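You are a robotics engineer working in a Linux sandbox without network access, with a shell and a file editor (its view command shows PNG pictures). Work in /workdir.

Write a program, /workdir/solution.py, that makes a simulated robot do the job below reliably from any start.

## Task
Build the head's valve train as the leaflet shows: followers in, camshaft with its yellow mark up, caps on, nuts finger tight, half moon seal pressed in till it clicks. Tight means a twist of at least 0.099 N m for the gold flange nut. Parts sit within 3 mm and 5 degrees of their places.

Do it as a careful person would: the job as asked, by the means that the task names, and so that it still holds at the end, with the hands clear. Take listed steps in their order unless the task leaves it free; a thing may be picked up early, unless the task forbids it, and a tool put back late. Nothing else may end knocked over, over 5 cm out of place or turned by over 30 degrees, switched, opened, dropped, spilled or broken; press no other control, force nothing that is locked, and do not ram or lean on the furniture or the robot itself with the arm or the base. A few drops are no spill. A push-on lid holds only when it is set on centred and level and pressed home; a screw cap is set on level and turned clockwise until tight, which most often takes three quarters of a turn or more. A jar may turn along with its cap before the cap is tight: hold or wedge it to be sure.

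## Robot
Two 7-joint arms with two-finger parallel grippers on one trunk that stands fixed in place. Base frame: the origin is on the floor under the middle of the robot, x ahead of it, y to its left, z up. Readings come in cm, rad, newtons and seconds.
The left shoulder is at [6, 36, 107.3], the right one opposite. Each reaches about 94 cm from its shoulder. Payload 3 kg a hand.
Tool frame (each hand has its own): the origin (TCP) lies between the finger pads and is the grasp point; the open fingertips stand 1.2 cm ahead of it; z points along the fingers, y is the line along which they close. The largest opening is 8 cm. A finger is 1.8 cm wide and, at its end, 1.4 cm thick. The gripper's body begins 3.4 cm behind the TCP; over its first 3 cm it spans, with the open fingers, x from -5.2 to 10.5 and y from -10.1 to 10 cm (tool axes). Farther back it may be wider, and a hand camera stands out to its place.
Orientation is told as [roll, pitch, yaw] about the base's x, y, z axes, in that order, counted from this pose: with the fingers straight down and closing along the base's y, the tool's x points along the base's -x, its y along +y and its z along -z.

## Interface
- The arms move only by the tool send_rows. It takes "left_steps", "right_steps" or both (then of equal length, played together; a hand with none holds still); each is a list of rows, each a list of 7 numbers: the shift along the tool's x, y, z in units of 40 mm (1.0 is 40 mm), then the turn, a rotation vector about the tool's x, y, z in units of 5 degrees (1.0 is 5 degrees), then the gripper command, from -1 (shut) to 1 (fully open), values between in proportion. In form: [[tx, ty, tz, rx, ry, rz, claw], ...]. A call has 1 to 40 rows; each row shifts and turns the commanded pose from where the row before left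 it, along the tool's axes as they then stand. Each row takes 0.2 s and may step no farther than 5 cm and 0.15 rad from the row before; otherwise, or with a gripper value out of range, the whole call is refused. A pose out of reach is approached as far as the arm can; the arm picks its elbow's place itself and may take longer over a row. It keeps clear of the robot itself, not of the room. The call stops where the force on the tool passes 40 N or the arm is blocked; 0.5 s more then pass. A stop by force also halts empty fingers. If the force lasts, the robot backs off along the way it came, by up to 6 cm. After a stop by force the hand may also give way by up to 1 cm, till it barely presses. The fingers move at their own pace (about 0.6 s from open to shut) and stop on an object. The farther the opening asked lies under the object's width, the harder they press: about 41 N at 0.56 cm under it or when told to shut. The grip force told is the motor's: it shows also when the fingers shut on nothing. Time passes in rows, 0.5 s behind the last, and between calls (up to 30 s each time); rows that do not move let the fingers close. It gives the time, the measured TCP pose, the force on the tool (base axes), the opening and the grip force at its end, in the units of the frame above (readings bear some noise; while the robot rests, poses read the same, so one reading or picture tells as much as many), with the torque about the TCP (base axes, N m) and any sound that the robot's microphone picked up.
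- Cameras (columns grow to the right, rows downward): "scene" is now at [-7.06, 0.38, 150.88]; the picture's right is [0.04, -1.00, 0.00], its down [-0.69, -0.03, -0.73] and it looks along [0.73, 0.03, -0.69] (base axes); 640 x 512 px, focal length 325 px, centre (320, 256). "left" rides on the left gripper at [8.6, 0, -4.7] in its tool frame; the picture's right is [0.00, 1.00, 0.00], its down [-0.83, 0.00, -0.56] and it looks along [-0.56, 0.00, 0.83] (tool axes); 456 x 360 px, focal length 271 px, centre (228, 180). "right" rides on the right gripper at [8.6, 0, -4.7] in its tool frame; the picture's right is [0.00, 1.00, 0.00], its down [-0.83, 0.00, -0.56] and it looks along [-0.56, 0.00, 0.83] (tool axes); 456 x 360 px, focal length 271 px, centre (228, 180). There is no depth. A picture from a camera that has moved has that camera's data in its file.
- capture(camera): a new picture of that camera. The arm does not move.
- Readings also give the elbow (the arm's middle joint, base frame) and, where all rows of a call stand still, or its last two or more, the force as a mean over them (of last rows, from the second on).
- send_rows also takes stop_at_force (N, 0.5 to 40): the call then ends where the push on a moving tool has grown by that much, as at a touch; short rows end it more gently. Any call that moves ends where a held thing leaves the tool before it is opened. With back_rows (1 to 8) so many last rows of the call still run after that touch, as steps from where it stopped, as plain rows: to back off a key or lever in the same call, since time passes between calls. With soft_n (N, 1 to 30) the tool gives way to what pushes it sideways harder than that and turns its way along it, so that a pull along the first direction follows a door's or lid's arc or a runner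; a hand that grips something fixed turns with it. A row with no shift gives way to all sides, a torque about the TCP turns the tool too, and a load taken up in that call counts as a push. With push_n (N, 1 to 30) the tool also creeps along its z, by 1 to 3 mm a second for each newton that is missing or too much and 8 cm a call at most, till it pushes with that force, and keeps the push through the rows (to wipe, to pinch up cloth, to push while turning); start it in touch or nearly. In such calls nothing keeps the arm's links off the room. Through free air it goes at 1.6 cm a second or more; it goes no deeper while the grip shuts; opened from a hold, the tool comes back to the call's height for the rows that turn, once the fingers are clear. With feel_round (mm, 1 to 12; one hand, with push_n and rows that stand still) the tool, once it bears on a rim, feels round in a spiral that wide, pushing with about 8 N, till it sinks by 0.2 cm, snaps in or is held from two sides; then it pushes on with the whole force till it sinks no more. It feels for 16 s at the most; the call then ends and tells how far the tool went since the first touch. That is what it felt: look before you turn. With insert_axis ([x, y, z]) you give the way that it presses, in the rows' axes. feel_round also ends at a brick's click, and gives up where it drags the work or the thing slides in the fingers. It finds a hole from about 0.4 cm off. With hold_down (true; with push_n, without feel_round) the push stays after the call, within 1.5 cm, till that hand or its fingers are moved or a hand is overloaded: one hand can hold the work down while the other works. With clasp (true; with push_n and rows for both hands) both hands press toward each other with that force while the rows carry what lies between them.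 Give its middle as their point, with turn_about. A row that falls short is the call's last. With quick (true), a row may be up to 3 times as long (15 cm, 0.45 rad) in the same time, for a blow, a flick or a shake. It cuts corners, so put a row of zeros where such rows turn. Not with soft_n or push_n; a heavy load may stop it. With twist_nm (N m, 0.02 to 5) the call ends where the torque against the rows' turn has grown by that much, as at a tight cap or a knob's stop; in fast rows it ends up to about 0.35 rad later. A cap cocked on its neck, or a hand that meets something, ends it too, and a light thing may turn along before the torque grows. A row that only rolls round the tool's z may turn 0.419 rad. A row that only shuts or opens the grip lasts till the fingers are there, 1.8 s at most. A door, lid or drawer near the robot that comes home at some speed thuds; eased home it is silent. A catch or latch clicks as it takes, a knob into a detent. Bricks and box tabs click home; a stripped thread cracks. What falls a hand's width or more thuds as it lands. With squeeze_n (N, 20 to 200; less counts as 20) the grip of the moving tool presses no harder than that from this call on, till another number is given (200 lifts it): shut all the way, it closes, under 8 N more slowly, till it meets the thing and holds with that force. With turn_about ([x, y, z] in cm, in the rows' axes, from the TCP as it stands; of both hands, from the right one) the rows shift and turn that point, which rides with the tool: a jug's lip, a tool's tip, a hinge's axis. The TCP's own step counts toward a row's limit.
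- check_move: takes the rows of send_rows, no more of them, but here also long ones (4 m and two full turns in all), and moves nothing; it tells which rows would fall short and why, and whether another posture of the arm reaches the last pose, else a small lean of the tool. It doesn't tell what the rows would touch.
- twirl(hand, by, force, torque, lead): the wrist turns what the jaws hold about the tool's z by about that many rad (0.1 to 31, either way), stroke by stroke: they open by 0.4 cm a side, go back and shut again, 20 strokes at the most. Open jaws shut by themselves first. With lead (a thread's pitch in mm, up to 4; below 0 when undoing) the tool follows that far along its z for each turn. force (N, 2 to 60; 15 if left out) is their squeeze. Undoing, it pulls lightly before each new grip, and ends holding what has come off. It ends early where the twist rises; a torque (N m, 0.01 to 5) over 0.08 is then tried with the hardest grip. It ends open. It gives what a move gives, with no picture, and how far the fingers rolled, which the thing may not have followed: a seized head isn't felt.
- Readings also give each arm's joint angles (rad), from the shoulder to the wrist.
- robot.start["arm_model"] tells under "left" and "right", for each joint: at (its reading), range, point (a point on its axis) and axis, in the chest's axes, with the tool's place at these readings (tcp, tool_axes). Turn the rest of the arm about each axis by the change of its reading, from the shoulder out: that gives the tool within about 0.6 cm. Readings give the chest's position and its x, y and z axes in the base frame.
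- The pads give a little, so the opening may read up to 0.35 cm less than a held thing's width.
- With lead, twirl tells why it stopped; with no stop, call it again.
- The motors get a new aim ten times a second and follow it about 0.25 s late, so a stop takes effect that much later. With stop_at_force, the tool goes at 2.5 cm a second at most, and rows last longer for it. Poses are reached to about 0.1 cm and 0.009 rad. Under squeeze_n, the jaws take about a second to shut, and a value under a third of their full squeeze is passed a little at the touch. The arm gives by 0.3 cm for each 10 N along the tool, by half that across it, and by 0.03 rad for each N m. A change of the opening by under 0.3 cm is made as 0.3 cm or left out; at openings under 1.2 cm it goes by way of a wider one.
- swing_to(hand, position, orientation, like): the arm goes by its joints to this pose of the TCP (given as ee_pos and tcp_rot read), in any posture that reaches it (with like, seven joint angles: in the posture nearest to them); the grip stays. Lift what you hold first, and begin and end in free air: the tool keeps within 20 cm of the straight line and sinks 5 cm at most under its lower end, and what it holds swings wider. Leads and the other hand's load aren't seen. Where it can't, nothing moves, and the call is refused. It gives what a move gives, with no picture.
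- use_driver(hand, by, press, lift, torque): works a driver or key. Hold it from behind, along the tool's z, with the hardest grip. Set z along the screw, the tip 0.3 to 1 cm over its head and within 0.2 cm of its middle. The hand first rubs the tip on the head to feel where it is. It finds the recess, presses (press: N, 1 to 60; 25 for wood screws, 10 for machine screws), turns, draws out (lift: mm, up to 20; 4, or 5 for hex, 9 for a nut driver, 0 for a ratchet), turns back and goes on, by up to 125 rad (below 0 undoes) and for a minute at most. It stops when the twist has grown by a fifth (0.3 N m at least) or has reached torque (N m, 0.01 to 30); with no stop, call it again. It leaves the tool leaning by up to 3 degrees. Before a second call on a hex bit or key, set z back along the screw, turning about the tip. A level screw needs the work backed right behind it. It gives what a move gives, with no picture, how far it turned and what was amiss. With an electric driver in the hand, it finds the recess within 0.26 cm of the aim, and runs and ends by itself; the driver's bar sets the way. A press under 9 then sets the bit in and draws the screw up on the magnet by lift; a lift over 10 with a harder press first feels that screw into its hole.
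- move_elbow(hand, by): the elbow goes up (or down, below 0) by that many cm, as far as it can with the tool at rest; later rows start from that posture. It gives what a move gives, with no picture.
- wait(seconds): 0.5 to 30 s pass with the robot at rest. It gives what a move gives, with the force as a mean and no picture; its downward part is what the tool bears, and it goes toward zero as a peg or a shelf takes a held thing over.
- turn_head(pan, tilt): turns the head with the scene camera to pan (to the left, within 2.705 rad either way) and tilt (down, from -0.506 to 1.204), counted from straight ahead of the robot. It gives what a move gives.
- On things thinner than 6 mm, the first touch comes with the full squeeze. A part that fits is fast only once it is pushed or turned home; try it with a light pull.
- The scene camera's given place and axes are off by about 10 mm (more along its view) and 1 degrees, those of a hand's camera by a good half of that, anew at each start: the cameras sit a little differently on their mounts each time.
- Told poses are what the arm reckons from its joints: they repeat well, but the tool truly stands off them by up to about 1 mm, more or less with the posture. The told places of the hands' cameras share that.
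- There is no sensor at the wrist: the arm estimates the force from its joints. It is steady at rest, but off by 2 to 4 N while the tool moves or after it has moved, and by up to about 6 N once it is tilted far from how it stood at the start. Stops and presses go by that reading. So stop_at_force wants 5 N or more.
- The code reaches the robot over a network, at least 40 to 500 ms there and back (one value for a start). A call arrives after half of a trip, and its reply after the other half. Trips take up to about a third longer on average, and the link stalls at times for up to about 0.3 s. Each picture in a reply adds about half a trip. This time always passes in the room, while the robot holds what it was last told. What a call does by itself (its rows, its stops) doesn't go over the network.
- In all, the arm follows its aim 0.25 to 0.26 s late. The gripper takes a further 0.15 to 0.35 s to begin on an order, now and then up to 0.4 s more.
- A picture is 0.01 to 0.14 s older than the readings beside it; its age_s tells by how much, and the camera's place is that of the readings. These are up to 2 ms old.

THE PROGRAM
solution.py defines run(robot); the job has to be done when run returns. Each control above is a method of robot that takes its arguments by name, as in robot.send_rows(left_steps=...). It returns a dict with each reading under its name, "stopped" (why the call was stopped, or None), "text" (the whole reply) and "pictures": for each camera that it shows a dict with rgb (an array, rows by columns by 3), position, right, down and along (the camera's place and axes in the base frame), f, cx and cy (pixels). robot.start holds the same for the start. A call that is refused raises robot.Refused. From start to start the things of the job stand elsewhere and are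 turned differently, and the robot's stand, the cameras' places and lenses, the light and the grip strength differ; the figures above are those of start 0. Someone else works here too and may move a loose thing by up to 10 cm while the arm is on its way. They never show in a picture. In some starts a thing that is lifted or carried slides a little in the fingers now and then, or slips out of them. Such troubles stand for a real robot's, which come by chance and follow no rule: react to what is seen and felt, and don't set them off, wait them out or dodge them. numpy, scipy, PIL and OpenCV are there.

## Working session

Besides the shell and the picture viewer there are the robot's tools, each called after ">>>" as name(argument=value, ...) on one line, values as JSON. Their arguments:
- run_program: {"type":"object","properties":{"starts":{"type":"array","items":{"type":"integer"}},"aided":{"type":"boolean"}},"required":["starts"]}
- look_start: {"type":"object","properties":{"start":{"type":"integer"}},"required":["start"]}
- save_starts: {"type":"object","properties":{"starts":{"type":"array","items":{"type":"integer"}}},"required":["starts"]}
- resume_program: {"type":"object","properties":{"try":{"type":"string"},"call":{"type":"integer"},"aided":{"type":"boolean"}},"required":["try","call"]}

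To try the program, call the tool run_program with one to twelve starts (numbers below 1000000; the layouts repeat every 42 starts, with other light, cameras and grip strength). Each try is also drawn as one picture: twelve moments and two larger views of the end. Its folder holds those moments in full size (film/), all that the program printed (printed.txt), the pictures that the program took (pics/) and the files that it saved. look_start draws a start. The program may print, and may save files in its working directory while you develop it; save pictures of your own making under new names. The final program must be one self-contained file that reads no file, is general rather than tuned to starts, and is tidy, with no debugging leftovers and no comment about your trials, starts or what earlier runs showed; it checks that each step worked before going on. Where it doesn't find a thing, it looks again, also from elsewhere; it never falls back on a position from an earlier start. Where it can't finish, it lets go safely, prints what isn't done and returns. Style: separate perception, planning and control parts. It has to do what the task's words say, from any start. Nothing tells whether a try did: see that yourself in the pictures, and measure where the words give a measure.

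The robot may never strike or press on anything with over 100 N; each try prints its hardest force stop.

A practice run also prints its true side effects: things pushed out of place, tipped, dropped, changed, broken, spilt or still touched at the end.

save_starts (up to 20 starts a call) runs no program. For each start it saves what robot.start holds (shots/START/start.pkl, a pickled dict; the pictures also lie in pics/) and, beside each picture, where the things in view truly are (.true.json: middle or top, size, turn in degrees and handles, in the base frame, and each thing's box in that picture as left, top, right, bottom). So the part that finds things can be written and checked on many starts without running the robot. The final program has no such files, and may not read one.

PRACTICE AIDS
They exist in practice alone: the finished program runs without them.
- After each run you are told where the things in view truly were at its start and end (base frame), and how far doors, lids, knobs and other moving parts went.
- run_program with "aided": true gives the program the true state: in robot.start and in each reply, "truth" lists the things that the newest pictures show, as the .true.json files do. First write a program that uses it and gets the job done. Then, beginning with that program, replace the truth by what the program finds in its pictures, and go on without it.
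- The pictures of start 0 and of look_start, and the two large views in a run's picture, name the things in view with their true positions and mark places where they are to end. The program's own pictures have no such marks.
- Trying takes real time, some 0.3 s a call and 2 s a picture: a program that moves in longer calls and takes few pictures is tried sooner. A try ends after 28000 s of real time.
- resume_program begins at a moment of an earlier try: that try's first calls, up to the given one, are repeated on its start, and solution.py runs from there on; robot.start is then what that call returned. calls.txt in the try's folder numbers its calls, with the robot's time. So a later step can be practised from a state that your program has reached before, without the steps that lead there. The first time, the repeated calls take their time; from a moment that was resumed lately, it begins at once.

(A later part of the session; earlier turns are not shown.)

```bash
cd /workdir; cat dev/src/e_planning.py
```

```text
# ============================================================================
# Planning: which arm takes a part, with which grip, and along which way
# ============================================================================

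REACH = 71.2
YAW_RANGE = 152
UPPER_ARM, FOREARM = 32.66, 39.28
UNKNOWN_TOP = BENCH_Z + 5


def wrist_at(arm, poses):
    """Where the wrist's joints meet: behind the tool, and off its axis toward the shoulder."""
    axes = poses[..., :3, 2]
    behind = poses[..., :3, 3] - WRIST_BACK * axes
    inward = arm.shoulder - behind
    inward = inward - np.sum(inward * axes, -1, keepdims=True) * axes
    return behind + WRIST_OFFSET * inward / np.linalg.norm(inward, axis=-1, keepdims=True)


def stretch(arm, poses):
    """The distance from the shoulder to the wrist, which sets what the arm can reach."""
    return np.linalg.norm(wrist_at(arm, poses) - arm.shoulder, axis=-1)


def easy_yaw(arm, positions):
    """The tool's yaw at which the wrist is in the middle of its travel."""
    way = positions - arm.shoulder
    return np.degrees(np.arctan2(way[..., 1], way[..., 0])) - 45 * arm.sign


def wrist_turn(arm, poses):
    yaws = np.degrees(np.arctan2(-poses[..., 1, 0], -poses[..., 0, 0]))
    return wrap(yaws - easy_yaw(arm, poses[..., :3, 3]))


def corner_angle(side, other_side, opposite):
    return np.degrees(np.arccos(np.clip((side ** 2 + other_side ** 2 - opposite ** 2) / (2 * side * other_side), -1, 1)))


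def posture_cost(arm, poses, reach=REACH):
    """How near each tool pose brings an arm with its elbow up to a joint's end or to a singularity."""
    way = wrist_at(arm, poses) - arm.shoulder
    span, level = np.linalg.norm(way, axis=1), np.linalg.norm(way[:, :2], axis=1)
    outward = way * [1, 1, 0] / level[:, None]
    slope = np.degrees(np.arctan2(level, -way[:, 2]))
    shoulder_lean = 165.4 - slope - corner_angle(UPPER_ARM, span, FOREARM)
    forearm_lean = slope - corner_angle(FOREARM, span, UPPER_ARM) - 12.1
    bend = forearm_lean - np.degrees(np.arctan2(np.sum(poses[:, :3, 2] * outward, 1), -poses[:, 2, 2]))
    forearm = outward * sin(forearm_lean)[:, None] - np.outer(cos(forearm_lean), [0, 0, 1])
    x, y, _ = np.einsum("nij,ni->jn", poses[:, :3, :3], forearm)
    turns = np.abs(wrist_turn(arm, poses))
    leaning_turns = np.abs(wrap(np.degrees(np.arctan2(-y, -x)) + 45 * arm.sign))
    costs = (0.5 * np.maximum(span - 69.5, 0) + 0.02 * np.maximum(np.maximum(turns, leaning_turns) - 135, 0)
             + 0.1 * np.maximum(28 - bend, 0) + 0.2 * np.maximum(12 - bend, 0) + 0.15 * np.maximum(10 - shoulder_lean, 0))
    able = (span < reach) & (turns < YAW_RANGE) & np.where(bend > 10, leaning_turns < YAW_RANGE + 10, bend > -29)
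    return np.where(able, costs, np.inf)


def within_reach(arm, pose):
    """The pose, drawn toward the shoulder as far as the arm needs."""
    inward = (arm.shoulder - pose[:3, 3]) * [1, 1, 0]
    while stretch(arm, pose) > REACH + 0.2:
        pose = shift(*0.2 * inward / np.linalg.norm(inward)) @ pose
    return pose


def bearings(arm, pose):
    """A tool pose as the shoulder sees it: heading, distance, height, the two leans, and the twist."""
    x, y, z = pose[:3, 3] - arm.shoulder
    heading = np.degrees(np.arctan2(y, x))
    rotation = Rotation.from_matrix((spin(z=-heading) @ pose @ FINGERS_DOWN)[:3, :3])
    twist = wrap(2 * np.degrees(np.arctan2(*rotation.as_quat()[2:])) + 45 * arm.sign) - 45 * arm.sign
    lean = (rotation * Rotation.from_euler("z", -twist, degrees=True)).as_rotvec(degrees=True)
    return np.array([heading, np.hypot(x, y), z, *lean[:2], twist])


def glide(arm, start, goal, step=4.0):
    """The poses from one to another in an arc round the shoulder, with the wrist turning the way that it can."""
    def poses(count):
        return [shift(*arm.shoulder) @ spin(z=heading) @ shift(distance, 0, z) @ spin(*lean) @ spin(z=twist) @ FINGERS_DOWN
                for heading, distance, z, *lean, twist in np.linspace(bearings(arm, start), bearings(arm, goal), count + 1)]

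    sample = np.array(poses(6))
    changes = inverse(sample[:-1]) @ sample[1:]
    turn = np.degrees(Rotation.from_matrix(changes[:, :3, :3]).magnitude()).max()
    return poses(int(6 * max(np.linalg.norm(changes[:, :3, 3], axis=1).max() / step, turn / 8)) + 1)[1:]


class Relief:
    """The heights of what stands on the bench, as a map in the head's frame."""

    CELL, HALF = 0.2, 60

    def __init__(self, parts, rest):
        tops = [(apply(pose, [[x + i * dx, y + j * dy, top] for i in (-1, 1) for j in (-1, 1)]))
                for pose, blocks in [(np.eye(4), FIXED_BLOCKS), (RACK_POSE, RACK_BLOCKS), (rest, REST_BLOCKS)]
                if pose is not None for x, y, dx, dy, top in blocks]
        tops += [apply(part.pose, prism.corners) for part in parts for prism in part.shape.prisms]
        heights = np.full((round(2 * self.HALF / self.CELL),) * 2, BENCH_Z, np.float32)
        for corners in sorted(tops, key=lambda corners: corners[:, 2].max()):
            cv2.fillConvexPoly(heights, cv2.convexHull(self.cells(corners)), float(corners[:, 2].max()))
        self.lean = cv2.erode(heights, np.ones((3, 3), np.uint8))
        self.tight, self.roomy = (
            cv2.dilate(heights, cv2.getStructuringElement(cv2.MORPH_ELLIPSE, (size, size))) for size in (3, 13))

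    def cells(self, points):
        cells = np.round((points[..., :2] + self.HALF) / self.CELL)
        return np.clip(cells, 0, 2 * self.HALF / self.CELL - 1).astype(np.int32)

    def hides(self, points, eye):
        """Which points lie in or behind something, as seen from the eye."""
        rays = points[..., None, :] + np.linspace(0, 0.9, 60)[:, None] ** 2 * (eye - points[..., None, :])
        columns, rows = np.moveaxis(self.cells(rays), -1, 0)
        return np.any(rays[..., 2] < self.lean[rows, columns] - 0.25, -1)

    def hit(self, eye, sight, height):
        """Where a line of sight first comes within a height of the map."""
        points = eye + np.arange(5, 60, 0.1)[:, None] * sight
        columns, rows = self.cells(points).T
        return points[np.argmax(points[:, 2] < self.lean[rows, columns] + height)]

    def room(self, points):
        """How high each set of points is over the map: reckoned tightly, and with a margin to the sides."""
        columns, rows = np.moveaxis(self.cells(points), -1, 0)
        return [(points[..., 2] - heights[rows, columns]).min(-1) for heights in (self.tight, self.roomy)]


def placed(poses, points):
    return points @ poses[:, :3, :3].transpose(0, 2, 1) + poses[:, None, :3, 3]


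def hand_at(arm, poses):
    """For each tool pose, points on the hand's body and on the forearm's end."""
    wrists = wrist_at(arm, poses)
    ahead = (wrists - arm.shoulder) * [1, 1, 0]
    ahead /= np.linalg.norm(ahead, axis=1, keepdims=True)
    axes = np.stack([ahead, np.cross(ahead, [0, 0, arm.sign]), 0 * ahead + [0, 0, 1]], 1)
    return np.concatenate([placed(poses, HAND_BODY), wrists[:, None] + FOREARM_END @ axes], 1)


def rack_gap(arm, poses):
    """How far the wrist is from the rack for each tool pose."""
    (x, y, half_x, half_y, top), = RACK_BLOCKS
    wrists = apply(inverse(RACK_POSE), wrist_at(arm, poses))
    beyond = np.c_[np.abs(wrists[:, :2] - [x, y]) - [half_x, half_y], wrists[:, 2] - top]
    return np.linalg.norm(np.maximum(beyond, 0), axis=1) - WRIST_RADIUS


def strain(arm, relief, poses, opening, reach=REACH):
    """How awkward each tool pose is; infinite where the arm cannot take it or the hand would hit something."""
    costs = posture_cost(arm, poses, reach) + 0.35 * np.maximum(4.5 - rack_gap(arm, poses), 0) ** 2
    able = np.isfinite(costs)
    body = hand_at(arm, poses[able])
    (body_room, body_margin), (finger_room, _) = (
        relief.room(body), relief.room(placed(poses[able], finger_points(opening))))
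    lowest = body[..., 2].min(1)
    cramped = 0.4 * np.maximum(UNKNOWN_TOP - lowest, 0) + 0.5 * np.clip(0.3 - body_margin, 0, 1.5)
    costs[able] += np.where((body_room > 0) & (finger_room > 0) & (lowest > BENCH_Z + 1.6), cramped, np.inf)
    for pose in arm.shunned:
        costs += 10 * np.all(np.abs(poses - pose)[:, :3] < np.c_[np.full((3, 3), 0.3), (1.5, 1.5, 4.5)], (1, 2))
    return costs


def route(arm, relief, goal, load, clearance=1.5, pace=4.0):
    """The poses from where the arm is to a goal: up as far as needed, across, and down."""
    start = arm.aim
    across = np.array([within_reach(arm, pose) for pose in [start] + glide(arm, start, goal, 1.0)])
    ahead = np.vstack([finger_points(arm.gap), finger_points(max(arm.gap, arm.opening)), load])
    points = np.concatenate([hand_at(arm, across), placed(across, ahead)], 1)
    clear = np.minimum(relief.room(points)[1], points[..., 2].min(1) - BENCH_Z - 1.3)
    height = np.max(across[:, 2, 3] + clearance - clear)
    first, last = (within_reach(arm, shift(z=max(0, height - pose[2, 3])) @ pose) for pose in (start, goal))
    way = [within_reach(arm, pose) for pose in glide(arm, first, last, pace)]
    if first[2, 3] > start[2, 3]:
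        way = [within_reach(arm, pose) for pose in glide(arm, start, shift(z=height - start[2, 3]) @ start, 2.0)] + [first] + way
    if last[2, 3] > goal[2, 3]:
        way += [last] * 2 + [within_reach(arm, pose) for pose in glide(arm, shift(z=height - goal[2, 3]) @ goal, goal, 2.0)]
    return [step for before, after in zip([start] + way, way + [goal]) for step in glide(arm, before, after, 4.8)]


def looking_at(point, distance, yaw, pitch, roll=0):
    """The tool pose whose camera has a point in the middle of its free view."""
    tool = tool_pose((0, 0, 0), yaw, pitch, roll)
    return shift(*point - apply(tool @ CAMERA_MOUNT, [0, -distance * sin(8), distance * cos(8)])) @ tool


def plan_blind_look(arm, point):
    """A tool pose that looks down on a point from so high that nothing on the bench is in the way, or None."""
    choices = np.array(list(itertools.product(range(0, 360, 30), (36, 25))))
    poses = np.array([looking_at(point, 32.5, *choice) for choice in choices])
    costs = posture_cost(arm, poses) + np.abs(sin(choices[:, 0])) + 0.15 * (36 - choices[:, 1])
    return poses[costs.argmin()] if np.isfinite(costs.min()) else None


def plan_head_look(arm, relief, turn, pitch):
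    """A tool pose with about this turn of the wrist and this pitch that shows many bolt holes, or None."""
    choices = np.array(list(itertools.product((0, -5, 5, -10, 10), (22, 26), range(-5, 56, 10), range(-30, 31, 15))))
    yaw = easy_yaw(arm, np.zeros(3)) - arm.sign * turn
    poses = np.array([looking_at([0, y, FLOOR_Z], distance, yaw, *lean) for y, distance, *lean in choices])
    cameras = poses @ CAMERA_MOUNT
    across, down, depth = np.moveaxis(placed(inverse(cameras), BOLT_HOLES), -1, 0)
    sights = cameras[:, None, :3, 3] - BOLT_HOLES
    steep = sights[..., 2] > cos(36) * np.linalg.norm(sights, axis=2)
    shown = np.sum(steep & (np.abs(across / depth) < 0.75) & (np.abs(down / depth + 0.13) < 0.44), 1)
    costs = strain(arm, relief, shift(z=-3) @ poses, 8) + np.abs(choices[:, 2:] - [pitch, 0]) @ [0.12, 0.04] - shown
    costs[(shown < 3) | (stretch(arm, poses) > REACH)] = np.inf
    return poses[costs.argmin()] if np.isfinite(costs.min()) else None


def plan_look(arms, relief, point, distance, unlike=()):
    """The arm and the tool pose that look down on a point best, and unlike cameras at some other places."""
    choices = np.array(list(itertools.product((distance, distance + 4, distance + 9), range(0, 360, 30), (42, 32, 20, 5))))
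    poses = np.array([looking_at(point, *choice) for choice in choices])
    eyes = (poses @ CAMERA_MOUNT)[:, :3, 3]
    flaws = 0.25 * (choices[:, 0] - distance) + 0.1 * (42 - choices[:, 2])
    flaws += [5 * relief.hides(point + [0, 0, 1], eye) for eye in eyes]
    for other in unlike:
        flaws += [0.15 * max(0, 40 + 5 * len(unlike) - angle_between(eye - point, other - point)) for eye in eyes]
    costs = np.array([strain(arm, relief, shift(z=-2) @ poses, 8) + flaws + 0.7 * arm.parked
                      + np.abs(wrist_turn(arm, poses) - wrist_turn(arm, arm.aim)) / 200 for arm in arms])
    if not np.isfinite(costs.min()):
        raise Trouble("no camera gets over that place")
    side, best = np.unravel_index(costs.argmin(), costs.shape)
    return arms[side], poses[best]


def tips_on(point, yaw, pitch):
    """The tool pose in which the lowest edge of the shut fingers lies on a point."""
    tool = tool_pose((0, 0, 0), yaw, pitch)
    return shift(*point - apply(tool, [-0.9 * np.sign(pitch), 0, 1.2])) @ tool


def plan_press(arms, relief, points, yaws):
    """The arm and the tool pose that set the shut fingers on one of some points most squarely."""
    choices = list(itertools.product(points, yaws, (0, -8, 8, -15, 15, -22, 22)))
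    poses = np.array([tips_on(np.array(point), yaw, pitch) for point, yaw, pitch in choices])
    leans = np.array([abs(pitch) for _, _, pitch in choices])
    costs = np.array([strain(arm, relief, shift(z=0.4) @ poses, 0) + leans / 5 + arm.parked for arm in arms])
    if not np.isfinite(costs.min()):
        raise Trouble("no fingertip gets to that place")
    side, best = np.unravel_index(costs.argmin(), costs.shape)
    return arms[side], poses[best]


@dataclass(eq=False)
class Grip:
    """The tool's pose in a part's frame, and the part's width between the pads.

    A grip that is not square reaches farther, but is only good for shifting a part on the bench.
    A part that lies twisted to the pads takes up more than its width, by the overhang.
    """

    pose: np.ndarray
    width: float
    cost: float
    square: bool = True
    overhang: float = 0.0

    @property
    def opening(self):
        return min(8.0, self.width + self.overhang + OPEN_TO_TAKE)


def grip_from_above(tips, yaw, pitch, width, roll=0, twist=0, aside=0.0, cost=0.0):
    """A grip on a part's z axis, or aside from it along y, with the fingertips' lowest corner at a given height."""
    height = tips + 1.2 * cos(pitch) + 0.9 * abs(sin(pitch))
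    slant = np.hypot(roll, twist)
    return Grip(tool_pose((0, aside, height), yaw + twist, pitch, roll), width, cost + (pitch / 22) ** 2 + slant / 2, slant == 0)


PITCHES = (0, -5, 5, -8, 8, -11, 11, -15, 15, -19, 19, -23, 23, -27, 27, 32)
SLANTS = [(pitch, roll) for pitch in range(-24, 25, 6) for roll in range(-21, 22, 3) if roll]
DEPTHS = [(0.95, 0), (1.3, 1.5), (1.7, 4)]
GRIPS = {
    FOLLOWER: [grip_from_above(tips, 0, pitch, 3.0, cost=cost) for tips, cost in DEPTHS for pitch in PITCHES]
    + [grip_from_above(1.0, 0, pitch, 3.0, roll) for pitch, roll in SLANTS],
    CAP: [grip_from_above(1.3, 0, pitch, 1.6) for pitch in PITCHES]
    + [grip_from_above(1.1, 0, pitch, 1.6, roll) for pitch, roll in SLANTS if abs(roll) < 16],
    NUT: [grip_from_above(0.3, 0, pitch, 1.3) for pitch in PITCHES],
    SEAL: [grip_from_above(-0.85, 0, pitch, 1.3) for pitch in PITCHES]
    + [grip_from_above(-0.85, 0, pitch, 1.3, roll, twist) for pitch, roll in SLANTS for twist in (0, -6, 6, -14, 14, -22, 22)]
    + [grip_from_above(-0.45 - abs(pitch) / 90, 90, pitch, 3.35, aside=aside) for pitch in PITCHES[:9] for aside in (-0.15, 0.15)]
    + [grip_from_above(-0.45 - abs(pitch) / 150, 90, pitch, 3.35, roll, cost=2) for pitch, roll in SLANTS if abs(roll) < 7],
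    CAMSHAFT: [Grip(tool_pose((0, -4.75, 0), yaw, 0, roll) @ shift(z=-0.3), 2.2, (roll / 30) ** 2)
               for yaw in (90, -90) for roll in range(-45, 46, 5)],
}
OPEN_TO_TAKE, OPEN_TO_LEAVE = 1.3, 0.7


def alike(kind, pose):
    """All the poses in which a part looks as it does in this one."""
    return np.array([pose @ spin(z=angle) for angle in range(0, 360, kind.symmetry)])


def rate_grips(choices, relief, kind, pose, slack):
    """For each pair of arm and grip that can have a part in this pose: the cost, and the tool's pose."""
    rated, poses = {}, alike(kind, pose)
    for (arm, width), group in itertools.groupby(choices, lambda choice: (choice[0], choice[1].width)):
        grips = [grip for _, grip in group]
        tools = poses @ np.array([grip.pose for grip in grips])[:, None]
        costs = strain(arm, relief, tools.reshape(-1, 4, 4), width + slack).reshape(len(grips), -1)
        for grip, options, ratings in zip(grips, tools, costs + np.abs(wrist_turn(arm, tools)) / 500):
            if np.isfinite(ratings.min()):
                rated[arm, grip] = ratings.min() + grip.cost / 2, options[ratings.argmin()]
    return rated


@dataclass
class Leg:
    """One carry of a part: to its goal or, if it is not the last leg, to a place on the bench, where it may topple."""

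    arm: object
    grip: Grip
    take: np.ndarray
    leave: np.ndarray
    last: bool
    cost: float
    topples: bool = False

    def grasps(self, gap):
        """Whether fingers at this gap have the part as planned; a pinch may turn it as it closes."""
        least, most = (-0.38 * self.grip.width, self.grip.overhang + 1.15) if self.topples else (-0.4, 0.12 if self.grip.square else 0.3)
        return least < gap - self.grip.width < most


def legs_between(takes, leaves, last, further=0.0):
    return [Leg(*choice, takes[choice][1], leaves[choice][1], last, takes[choice][0] + leaves[choice][0] + further)
            for choice in takes if choice in leaves]


def cheapest(legs):
    return min(legs, key=lambda leg: leg.cost, default=None)


def rate_goal(arms, relief, kind, goal):
    square = [grip for grip in GRIPS[kind] if grip.square]
    return rate_grips(itertools.product(arms, square), relief, kind, goal, OPEN_TO_LEAVE)


def plan_direct(arms, relief, part, goal):
    """The best way to carry a part to its goal in one leg, or None."""
    leaves = rate_goal(arms, relief, part.kind, goal)
    return cheapest(legs_between(rate_grips(leaves, relief, part.kind, part.pose, OPEN_TO_TAKE), leaves, True))


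def remoteness(arms, points):
    """How far points are from the farther shoulder."""
    return np.max([np.linalg.norm(points[..., :2] - arm.shoulder[:2], axis=-1) for arm in arms], 0)


def resting_spots(arms, relief, part, spots):
    """Of spots of (x, y, level, room), those that take a part, each with a cost; the handiest come first.

    A good spot is roomy, near the part, and well away from the bench's front edge.
    """
    size = part.kind.shape.girth
    spots = spots[spots[:, 3] > size + 0.5]
    spots = spots[relief.room(spots[:, None, :3] + np.c_[arc(size), np.full(24, 0.1)])[1] > 0]
    costs = (np.maximum(2 + size - spots[:, 3], 0) + 0.25 * np.maximum(-15 - spots[:, 0], 0)
             + 0.04 * np.linalg.norm(spots[:, :2] - part.centre[:2], axis=1))
    chosen = []
    for k in np.argsort(costs + 0.25 * np.maximum(remoteness(arms, spots) - 76, 0)):
        if len(chosen) < 60 and all(np.linalg.norm(spots[k, :2] - other[:2]) > 1.8 for other, _ in chosen):
            chosen.append((spots[k, :3], costs[k]))
    return chosen


def plan_relay(arms, relief, part, goal, spots):
    """A leg to a place on the bench from where another arm or another grip does better, or None."""
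    kind = part.kind
    for square in (True, False):
        choices = itertools.product(arms, [grip for grip in GRIPS[kind] if grip.square == square])
        takes = rate_grips(choices, relief, kind, part.pose, OPEN_TO_TAKE)
        if takes:
            break
    takes = dict(sorted(takes.items(), key=lambda item: item[1][0])[:12])
    leaves = rate_goal(arms, relief, kind, goal)
    legs = []
    spots = resting_spots(arms, relief, part, spots) if takes and leaves else []
    for (spot, cramped), yaw in itertools.product(spots, range(0, kind.symmetry, 30)):
        place = Part(kind, np.eye(4)).resting(*spot, yaw).pose
        onward = cheapest(legs_between(rate_grips(leaves, relief, kind, place, OPEN_TO_TAKE + 0.4), leaves, True))
        if onward or remoteness(arms, place[:3, 3]) < remoteness(arms, part.centre) - 3:
            further = cramped + (onward.cost if onward else 20)
            legs += legs_between(takes, rate_grips(takes, relief, kind, place, OPEN_TO_TAKE), False, further)
        if sum(leg.cost < 20 for leg in legs) > 150:
            break
    return cheapest(legs)


SPROCKET_GRIPS = [Grip(spin(y=lean) @ tool_pose((0, SPROCKET_Y, 3.2), yaw), 0.7, (lean / 30) ** 2)
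                  for yaw in (0, 180) for lean in range(-40, 41, 5)]


def plan_roll(arms, relief, camshaft, roll):
    """A leg that pinches the sprocket and takes back a camshaft's roll, or as much of it as is easy; or None."""
    legs = []
    leaves = rate_grips(itertools.product(arms, SPROCKET_GRIPS), relief, CAMSHAFT, camshaft.pose, OPEN_TO_TAKE)
    for turn in np.arange(min(abs(roll), 60), 0, -10):
        takes = rate_grips(leaves, relief, CAMSHAFT, camshaft.pose @ spin(y=turn * np.sign(roll)), OPEN_TO_TAKE)
        legs += legs_between(takes, leaves, False, abs(roll) / turn * 3)
    return cheapest(legs)


def about_axis(pose, start, goal):
    """The poses from one to another that is turned from it about the y axis of a pose."""
    change = inverse(pose) @ goal @ inverse(start) @ pose
    turn = Rotation.from_matrix(change[:3, :3]).as_rotvec(degrees=True)[1]
    return [pose @ spin(y=angle) @ inverse(pose) @ start for angle in np.linspace(0, turn, int(abs(turn) / 3) + 2)]


def plan_to_rest(arms, relief, camshaft, rest):
    """A leg that lays the camshaft on its rest, however that rolls it, or None."""
    choices = list(itertools.product(arms, GRIPS[CAMSHAFT]))
    takes, leaves = (rate_grips(choices, relief, CAMSHAFT, pose, OPEN_TO_TAKE) for pose in (camshaft.pose, rest))
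    return cheapest([Leg(arm, grip, take, leave, False, cost + further)
                     for (arm, grip), (cost, take) in takes.items() for (other, end), (further, leave) in leaves.items()
                     if other is arm and grip.pose[1, 0] * end.pose[1, 0] > 0])


# Where a part can be pinched however it lies: a point between the pads, their line and the width, in its frame.
PINCHES = {
    FOLLOWER: [((0, 0, z), (0, 1, 0), 3.0) for z in (0.6, 1.28, 1.95)]
    + [((0, 0, 1.28), (0, 0, 1), 2.6), ((0, 0, 1.28), (0, 0.757, 0.653), 3.9)],
    CAP: [((0, 0, 1), (1, 0, 0), 6.7)] + [((x, 0, 1.2), (0, 1, 0), 1.6) for x in (-2.4, 0, 2.4)]
    + [((x, 0, 1), (0, 0, 1), 2.0) for x in (-2.4, 2.4)],
    NUT: [((0, 0, z), (0, 1, 0), 1.4) for z in (0.2, 0.55, 0.85)] + [((0, 0, 0.55), (0, 0, 1), 1.1)],
    SEAL: [((0, 0, -0.35), (1, 0, 0), 3.35), ((0, 0, -0.7), (0, 1, 0), 1.3), ((0, 0, -0.83), (0, 0, 1), 1.67)],
}
PINCH_PITCHES = np.arange(-25, 51, 5)


def pinch_frames(part):
    """Level frames whose y is a line along which pads can close on a part, with its width and how it lies to them.

    It lies askew by a turn about the frame's x, and twisted by a turn about its z.
    """
    poses = alike(part.kind, part.pose)
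    for point, line, width in PINCHES[part.kind]:
        x, y, z = np.vstack([poses[:, :3, :3] @ line, -poses[:, :3, :3] @ line]).T
        yaws, slopes = np.degrees(np.arctan2(-x, y)), np.degrees(np.arctan2(z, np.hypot(x, y)))
        for yaw in yaws[np.abs(slopes).argmin()] + np.arange(0, 360, 10):
            k = np.argmax(y * cos(yaw) - x * sin(yaw))
            if abs(slopes[k]) < 24 and abs(wrap(yaws[k] - yaw)) < 46:
                yield shift(*apply(poses[k % len(poses)], point)) @ spin(z=yaw), width, slopes[k], wrap(yaws[k] - yaw)


def pinches(arm, relief, part):
    """The tool's pose and the grip for each way in which an arm can pinch a part as it lies.

    The pads close level, and turn a part that lies askew square to them.
    """
    leans = np.array(list(itertools.product(PINCH_PITCHES, (1, 0.6, 0.3), (0, 0.5))))
    corners = np.array([tips_on(np.array([np.sign(pitch) * (0.9 - abs(pitch) / 50 + aside), 0, 0]), 0, pitch)
                        for pitch, _, aside in leans])
    flaws = (leans[:, 0] / 45) ** 2 + 3 * (1 - leans[:, 1]) ** 2 + 5 * leans[:, 2]
    for middle, width, askew, twist in pinch_frames(part):
        span = 2 * np.abs(apply(inverse(middle) @ part.pose, part.shape.points)[:, 1]).max() if abs(twist) > 6 else width
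        tools = corners.copy()
        tools[:, 2, 3] -= leans[:, 1] * min(1.3, middle[2, 3] - part.foot - 0.15)
        costs = strain(arm, relief, middle @ tools, min(8, span + OPEN_TO_TAKE))
        costs += flaws + abs(askew) / 6 + abs(twist) / 8 + (width > 3.5)
        able = np.isfinite(costs) & (placed(middle @ tools, HAND_BODY)[..., 2].min(1) > part.foot + 0.5) & (span < 7.5)
        for tool, cost in zip(tools[able], costs[able]):
            yield middle @ tool, Grip(inverse(part.pose) @ middle @ spin(x=askew) @ tool, width, cost, False, span - width)


def righting_cost(arms, relief, part, places):
    """For each frame in which a part is left to fall on its side, how awkward it will be to stand it up from there."""
    x, y, _ = -part.pose[:3, 2]
    tools = places @ spin(z=np.degrees(np.arctan2(y, x))) @ tips_on(np.array([-0.5, 0, 0.15]), 0, -20)
    opening = min(8, 2 * part.shape.girth + OPEN_TO_TAKE)
    return np.minimum(12, np.min([strain(arm, relief, tools, opening) for arm in arms], 0))


def plan_rescue(arms, relief, part, spots):
    """A leg that takes a fallen or hemmed-in part to a free spot and leaves it as upright as the hand can, or None."""
    spots = resting_spots(arms, relief, part, spots)[:25]
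    places = np.array([shift(*spot) @ spin(z=yaw) for spot, _ in spots for yaw in range(0, 360, 30)])
    legs = []
    for arm in arms if spots else []:
        options = list(pinches(arm, relief, part))
        in_tool = inverse(np.reshape([grip.pose for _, grip in options], (-1, 4, 4)))
        for pitch in PINCH_PITCHES if options else []:
            lean = tips_on(np.zeros(3), 0, pitch)
            tilts = np.degrees(np.arccos(np.clip((lean @ in_tool)[:, 2, 2], -1, 1)))
            falls = placed(lean @ in_tool, part.shape.points[::3])[..., 2].min(1)
            flaws = np.interp(tilts, (0, 15, 50, 180), (0, 1, 9, 24)) + 2 * np.maximum(falls, 0) + (pitch / 45) ** 2
            flaws += [grip.cost for _, grip in options]
            k = flaws.argmin()
            (take, grip), held = options[k], part.at(lean @ in_tool[k])
            leaves = places @ shift(*-held.centre[:2], -min(falls[k], -0.05)) @ lean
            costs = flaws[k] + strain(arm, relief, leaves, grip.opening) + np.repeat([each for _, each in spots], 12)
            if tilts[k] > 20:
                costs += min(1, tilts[k] / 20 - 1) * righting_cost(arms, relief, held, places)
            if np.isfinite(costs.min()):
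                legs.append(Leg(arm, grip, take, leaves[costs.argmin()], False, costs.min(), True))
    return cheapest(legs)


@dataclass
class Strokes:
    """How a nut is turned: from the first yaw clockwise by the sweep, again and again."""

    arm: object
    pitch: float
    first: float
    sweep: float


def nut_tool(stud, tips, yaw, pitch):
    return shift(*stud[:2]) @ grip_from_above(tips, yaw, pitch, 1.3).pose


def plan_strokes(arms, relief, stud, tips):
    """The arm and the lean that turn a nut farthest in one stroke with the least lean."""
    options = []
    turns = np.arange(-150, 151, 10)
    for arm, pitch in itertools.product(arms, (0, -5, -10, -15, -20, -24, 10, 20, 28)):
        yaws = easy_yaw(arm, stud) + turns
        poses = np.array([nut_tool(stud, tips, yaw, pitch) for yaw in yaws])
        costs = strain(arm, relief, poses, 2.2, REACH - 0.6 if pitch else REACH)
        for sweep in (60, 120, 180, 240):
            windows = np.lib.stride_tricks.sliding_window_view(costs + np.abs(turns) / 1000, sweep // 10 + 1).max(1)
            cost = windows.min() + 180 / sweep + (pitch / 18) ** 2 + 0.5 * bool(pitch) + 0.3 * arm.parked
            options.append((cost, Strokes(arm, pitch, yaws[windows.argmin()] + sweep, sweep)))
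    cost, strokes = min(options, key=lambda option: option[0])
    if not np.isfinite(cost):
        raise Trouble("no arm can turn the nut")
    return strokes
```

```bash
cd /workdir; cat dev/src/g_job.py | sed -n 1,360p
```

```text
# ============================================================================
# The job
# ============================================================================

@dataclass
class Fit:
    """How a kind of part goes in, by its heights over its seat.

    It meets the head at the first, is surely inside below the second, and rests at the last.
    It is let go at the third, or lower if the hand has room. It is carried with a clearance.
    """

    seats: list
    meets: float
    inside: float
    let_go: float
    rests: float
    squeeze: float = 60
    clearance: float = 1.5


FITS = {
    FOLLOWER: Fit([shift(0, y, -4.35) for y in BORES], 1.75, 1.35, 1.15, 0),
    CAMSHAFT: Fit([shift()], 1.5, 0.25, 0, 0, clearance=4),
    CAP: Fit([shift(0, y, 0) for y in BEARINGS], 3.1, 2.5, 1.1, 0),
    NUT: Fit([shift(x, y, 2) for y in BEARINGS for x in (-STUD_X, STUD_X)], 1.1, 0.92, 0.7, 0.7),
    SEAL: Fit([shift(0, NOTCH_Y, 0)], 0.9, 0.72, 0.6, 0.15, squeeze=25),
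}
LIKENESS = {FOLLOWER: 0.36, CAMSHAFT: 0.16, CAP: 0.45, NUT: 0.28, SEAL: 0.18}
NO_LOAD = np.zeros((0, 3))
MOST_ROLL = 15
NUT_LEAD, NUT_OPENING, LOWEST_TIPS = 0.125, 2.2, 2.4


def tips_at(nut):
    """The fingertips' height for turning a nut on its stud: over its flange, and clear of the cap."""
    return max(LOWEST_TIPS, nut.pose[2, 3] + 0.3)


def seat_of(part):
    """The seat in which a part stands, or None."""
    fit, symmetry = FITS[part.kind], part.kind.symmetry
    square = part.kind in (FOLLOWER, NUT) or abs((yaw_of(part.pose) + 8) % symmetry - 8) < 8
    for seat in fit.seats if square and part.upright else []:
        x, y, z = (part.pose - seat)[:3, 3]
        if np.hypot(x, y) < 0.35 and -0.5 < z < fit.inside:
            return seat
    return None


class Bench:
    """What is known of the bench, and the looking that keeps this up to date."""

    LOOK_FIRST = {FOLLOWER: (-7, 23), CAMSHAFT: (-15, -1), NUT: (-14, -26), CAP: (-4, -26), SEAL: (5, -26)}
    LOOK_NEXT = [(-16, 20), (3, 26), (-16, 9), (-16, -12), (-8, -38), (4, -38)]

    def __init__(self, robot):
        readings = dict(robot.start)
        self.arms = [Arm(robot, side, readings) for side in ("left", "right")]
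        self.parts = []
        self.rest = None
        self.surveys = []
        self.mistaken = []
        self.patience = 1
        self.taken = []

    @property
    def working_arm(self):
        return min(self.arms, key=lambda arm: arm.parked)

    def relief(self, without=None):
        return Relief([part for part in self.parts if part is not without], self.rest)

    def loose(self, kind):
        return [part for part in self.parts if part.kind is kind and not part.fitted]

    def missing(self, kind):
        return len(FITS[kind].seats) - sum(part.kind is kind for part in self.parts)

    def on_rest(self, camshaft):
        journals = [[0, y, 0] for y in BEARINGS]
        return self.rest is not None and np.all(np.abs(apply(inverse(self.rest) @ camshaft.pose, journals) - journals) < [0.6, 1.5, 0.8])

    def spots(self, kind, rough=False):
        """Where a part may be set down: on bare bench, on the empty rest, and where other parts have stood.

        A follower's pocket only takes a follower, and only if it is set down neatly.
        """
        spots = [[*part.centre[:2], part.foot, 3.5] for part in self.taken if part.upright and part.foot < BENCH_Z + 2
                 and (part.kind in (CAP, NUT) or part.kind is kind is FOLLOWER and not rough)]
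        if self.rest is not None and not self.loose(CAMSHAFT):
            spots += [[*apply(self.rest, [x, y, REST_PLATE]), 4.5 + x / 2] for x in (0, -1.9) for y in (0, -3, 3)]
        return np.vstack([*spots, bare_spots([view for _, view in self.surveys], self.relief())])

    def park(self, arm):
        def there():
            return np.linalg.norm((arm.pose - arm.parking)[:3, 3]) < 3

        for _ in range(0 if arm.parked else 3):
            with suppress(Trouble):
                arm.follow(route(arm, self.relief(), arm.parking, NO_LOAD))
            if arm.contorted or not there():
                arm.swing_home()
            if there():
                arm.parked = True
                return
        if not arm.parked:
            raise Trouble(f"the {arm.side} arm does not get out of the way")

    def bring(self, arm, goal, hold=None):
        """Moves an arm clear of everything to a pose, with the other one out of the way."""
        for each in self.arms:
            if each is not arm or (arm.contorted and not hold):
                self.park(each)
        arm.parked = False
        if hold:
            load = apply(hold.pose, hold.part.shape.points[::3])
            way = route(arm, self.relief(hold.part), goal, load, FITS[hold.part.kind].clearance, 2.6)
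        else:
            way = route(arm, self.relief(), goal, NO_LOAD)
        try:
            arm.follow(way)
        except Lost:
            raise
        except Trouble:
            arm.shunned.append(goal)
            raise

    def find_head(self):
        """Looks down on the bench here and there till the head shows, and makes it the frame."""
        for arm in self.arms:
            arm.rise(max(0, 113 - arm.aim[2, 3]))
            arm.swing_home()
            arm.parked = True
        for x, y in [(74, -4), (74, -17), (66, -34), (74, 9), (72, 24), (62, 40), (58, -14), (58, 8), (66, -52)]:
            arm = self.arms[y < 0]
            pose = plan_blind_look(arm, np.array([x, y, 82.0]))
            if pose is None:
                continue
            over = within_reach(arm, shift(z=112 - pose[2, 3]) @ pose)
            arm.follow(glide(arm, arm.aim, over) + glide(arm, over, pose))
            head = find_head(arm.look())
            if head is not None:
                arm.parked = False
                for each in self.arms:
                    each.rebase(head)
                return
            arm.follow(glide(arm, arm.aim, over) + glide(arm, over, arm.parking))
        raise Stuck("the head is nowhere to be seen")

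    def calibrate(self, arm):
        """Looks at the head from several sides and touches its wall, to learn where it and the camera are."""
        calibration = Calibration()
        for turn, pitch in [(135, 45), (100, 5), (55, 35), (5, 5), (-45, 35), (-95, 15), (-135, 35), (-20, 25),
                            (75, 15), (120, 25), (140, 5)]:
            pose = plan_head_look(arm, self.relief(), turn, pitch)
            if pose is not None:
                with suppress(Trouble):
                    self.bring(arm, pose)
                    calibration.add(arm.look())
            if len(calibration.sightings) >= 6:
                break
        if len(calibration.sightings) < 4 or calibration.misfit > 0.2:
            raise Trouble(f"the {arm.side} camera does not make out the head")
        _, pose = plan_press([arm], self.relief(), [(-5.85, y, 0) for y in (-13, -4.75, 4.75, 13)], range(0, 360, 30))
        arm.close(20)
        self.bring(arm, calibration.head @ shift(z=2.5) @ pose)
        height = arm.press(calibration.head @ pose, (0.9, -0.9), 6)
        if abs(height) < 0.6:
            calibration.fix_height(calibration.head[2, 3] + height)
        arm.rebase(calibration.head)
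        arm.mount = calibration.mount
        arm.opening = 8.0

    def overlook(self, point, distance, arms=None, unlike=()):
        """A picture from above a point, from another side if the first cannot be reached."""
        for _ in range(3):
            arm, pose = plan_look(arms or self.arms, self.relief(), point, distance, unlike)
            arm.opening = 8.0
            with suppress(Trouble):
                self.bring(arm, pose)
                return arm.look()
        raise Trouble("no camera gets over that place")

    def survey(self, point, distance=27):
        """Looks down on a patch of the bench, and keeps the picture to compare later ones with."""
        view = self.overlook(np.array(point, float), distance)
        self.surveys.append((self.working_arm, view))
        return view

    def newcomers(self, kind, view, level, least):
        """The upright parts that a picture shows on a level, where no part is known to be; the clearest first."""
        found = []
        for part in sight_parts(kind, view, level, 3 if kind is CAMSHAFT else 6 + 2 * len(FITS[kind].seats)):
            if likeness(part, [view]) < least:
                break
            known = self.parts + found
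            relief = Relief(known, None if kind is CAMSHAFT else self.rest)
            in_line = any(other.kind is kind and angle_between(part.centre - view.eye, other.centre - view.eye) < 1.5 for other in known)
            rests = relief.hides(part.core, view.eye).mean() < 0.15 and relief.room(part.centre[None])[0] < 4.5
            if rests and not in_line and not self.doubted(part):
                found.append(part)
        return found

    def doubted(self, part):
        """Whether such a part was thought to lie there before, in vain, too often."""
        mistakes = [other for other in self.mistaken if other.kind is part.kind and np.linalg.norm(part.centre - other.centre) < 1]
        return len(mistakes) > self.patience

    def search(self, kind):
        """Surveys the bench, from a likely place outward, till every part of a kind is accounted for."""
        level = BENCH_Z + (1.1 if kind is CAMSHAFT else 0.6)
        places = [*self.LOOK_FIRST.values(), *self.LOOK_NEXT]
        for place in sorted(places, key=lambda place: np.hypot(*np.subtract(place, self.LOOK_FIRST[kind]))):
            if self.missing(kind):
                with suppress(Trouble):
                    self.parts += self.newcomers(kind, self.survey([*place, level]), level, LIKENESS[kind])[:self.missing(kind)]
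        if self.rest is None and self.loose(CAMSHAFT):
            self.rest = self.loose(CAMSHAFT)[0].pose

    def suspects(self, kind, near):
        """Places where a lost part may lie: the surveys are made again, the nearest first, and compared."""
        for arm, before in sorted(self.surveys, key=lambda survey: np.linalg.norm((survey[1].eye - near)[:2])):
            arm.opening = 8.0
            try:
                self.bring(arm, before.tool)
            except Trouble:
                continue
            view, relief = arm.look(), self.relief()
            levels = [BENCH_Z + 0.6] + [FLOOR_Z] * (kind is not FOLLOWER)
            points = [part.centre for level in levels for part in self.newcomers(kind, view, level, 0.85 * LIKENESS[kind])[:2]]
            size = 0.8 * min(kind.shape.radius, 2.5)
            pixels = changes(before, view, self.parts + self.taken, size * view.focal / 22)
            yield from points + [relief.hit(view.eye, sight, size + 0.3) for sight in view.sights(pixels)]

    def inspect(self, kind, point):
        """Looks at a place from all round; returns how clearly a part of a kind shows there, and the part."""
        def possible(part):
            heights = relief.room(apply(part.pose, part.shape.points)[:, None])[0]
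            lies = np.percentile(heights, 90) > 0.3 and heights.min() < 3 and part.foot > BENCH_Z - 0.35
            free = not any(map(part.overlaps, self.parts)) and not self.doubted(part)
            return free and (lies or seat_of(part) is not None)

        relief = Relief(self.parts, None if kind is CAMSHAFT else self.rest)
        views = []
        for _ in range(5):
            with suppress(Trouble):
                views.append(self.overlook(point, 25 if kind is CAMSHAFT else 15, unlike=[view.eye for view in views]))
        part = identify(kind, views, point, possible) if len(views) > 1 else None
        if part is None:
            return 0, None
        part.seat = seat_of(part)
        return self.clarity(part, views), part

    def clarity(self, part, views):
        """How surely some pictures show a part; 1 is beyond doubt.

        Less is asked of a follower or a cap on its side, whose flank mirrors the bench. More is asked of
        the seal, which any dark corner resembles, and of whatever looked the same in the surveys.
        """
        seen, asked = likeness(part, views), LIKENESS[part.kind]
        if part.kind in (FOLLOWER, CAP) and abs(part.pose[2, 2]) < 0.3 and not part.in_head:
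            asked *= 0.69
        if part.kind is SEAL:
            asked *= 1.25
        if not any(map(part.overlaps, self.taken)) and any(agreement(part, view) > 0.85 * seen for _, view in self.surveys):
            asked *= 1.25
        return seen / asked

    def recover(self, kind, near, first=()):
        """Finds a part that has dropped, toppled or been moved, looking at some places first."""
        best, inspected = (0, None), []
        for point in itertools.chain(first, self.suspects(kind, near)):
            if all(np.linalg.norm((point - other)[:2]) > 1.5 for other in inspected):
                inspected.append(point)
                best = max(best, self.inspect(kind, point), key=lambda found: found[0])
            if best[0] > 1:
                break
        if best[0] > 0.8:
            self.parts.append(best[1])

    def measure(self, part, leg):
        """Finds a small part's exact pose in two close pictures: one from above, one on the way down to it."""
        arm = leg.arm
        close = within_reach(arm, shift(z=3.5) @ leg.take)
        views = [self.overlook(part.centre, 15, [arm], [(close @ arm.mount)[:3, 3]])]
        arm.opening = min(8.0, leg.grip.opening + 1.5)
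        self.bring(arm, close)
        views.append(arm.look())
        self.refine(part, [part] + spot_parts(part, views[:1], np.r_[part.centre[:2], part.foot], 2, 1), views)

    def measure_camshaft(self, camshaft):
        """Finds the camshaft's exact pose in a picture of each half; returns its roll."""
        camshaft.pose = unrolled(camshaft.pose)
        views = [self.overlook(apply(camshaft.pose, [0, y, 0]), 19) for y in (3, -12)]
        self.refine(camshaft, [camshaft], views)
        camshaft.pose = unrolled(camshaft.pose)
        return self.roll(camshaft.pose, views[1])

    @staticmethod
    def refine(part, guesses, views):
        """Gives a part the pose, near one of some guesses, that the pictures bear out."""
        seen = clearest([align(guess, views, sighted_freedoms(guess, views[0], 0.35, 1.1)) for guess in guesses], views)[0]
        tilted = align(seen, views, tilt_freedoms(seen))
        seen = tilted if likeness(tilted, views) > 1.25 * likeness(seen, views) else seen
        scores = [likeness(seen, [view]) / LIKENESS[part.kind] for view in views]
        if np.mean(scores) < 1 or min(scores) < 0.65:
            raise Lost(f"the {part.kind.name} is not where it was")
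        part.pose = seen.pose

    def roll(self, pose, view):
        """How far the camshaft's mark is from the top; if it shows from no side, it is taken to be low down."""
        views = [view]
        while (roll := mark_angle(pose, views[-1])) is None:
            if len(views) == 3:
                return 135
            views.append(self.overlook(apply(pose, [0, SPROCKET_Y, 0]), 17, unlike=[each.eye for each in views]))
        return roll


class Hold:
    """A part in an arm's fingers, with its pose in the tool's frame."""

    def __init__(self, arm, part, pose):
        self.arm, self.part, self.pose = arm, part, pose
        self.sway = 8 if part.kind is CAMSHAFT else 1
        self.looked, _ = self.seen(pose, arm.look(), 0.4, self.sway)

    def seen(self, guess, view, sink, turn):
        part = align(self.part.at(view.tool @ guess), [view], held_freedoms(view.tool, sink, turn))
        return inverse(view.tool) @ part.pose, agreement(part, view)

    def check(self):
        """Looks whether the part has slid in the fingers, allows for that and tells so; a long slide has to show clearly."""
        if self.arm.gap < 0.5:
            raise Dropped(f"the {self.part.kind.name} is not in the fingers")
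        view = self.arm.look()
        doubts = ((0.5, self.sway), (1.4, self.sway), (1.4, 20))
        poses, scores = map(np.array, zip(*(self.seen(self.looked, view, *doubt) for doubt in doubts)))
        looked = poses[np.argmax(scores * (1, 0.85, 0.7) * (scores > (0, 0.25, 0.25)))]
        slide = looked @ inverse(self.looked)
        centre = apply(self.pose, self.part.shape.centre)
        moves = np.linalg.norm(apply(slide, centre) - centre)
        turns = np.degrees(Rotation.from_matrix(slide[:3, :3]).magnitude())
        slid = moves > 0.15 or turns > (1 if self.part.kind is CAMSHAFT else 4)
        if slid:
            self.pose, self.looked = slide @ self.pose, looked
        return slid


class Job:
    """The steps of the leaflet, each made of moves that are checked as they go."""

    TRIES = 24

    def __init__(self, robot):
        self.bench = Bench(robot)
        self.arms = self.bench.arms
```

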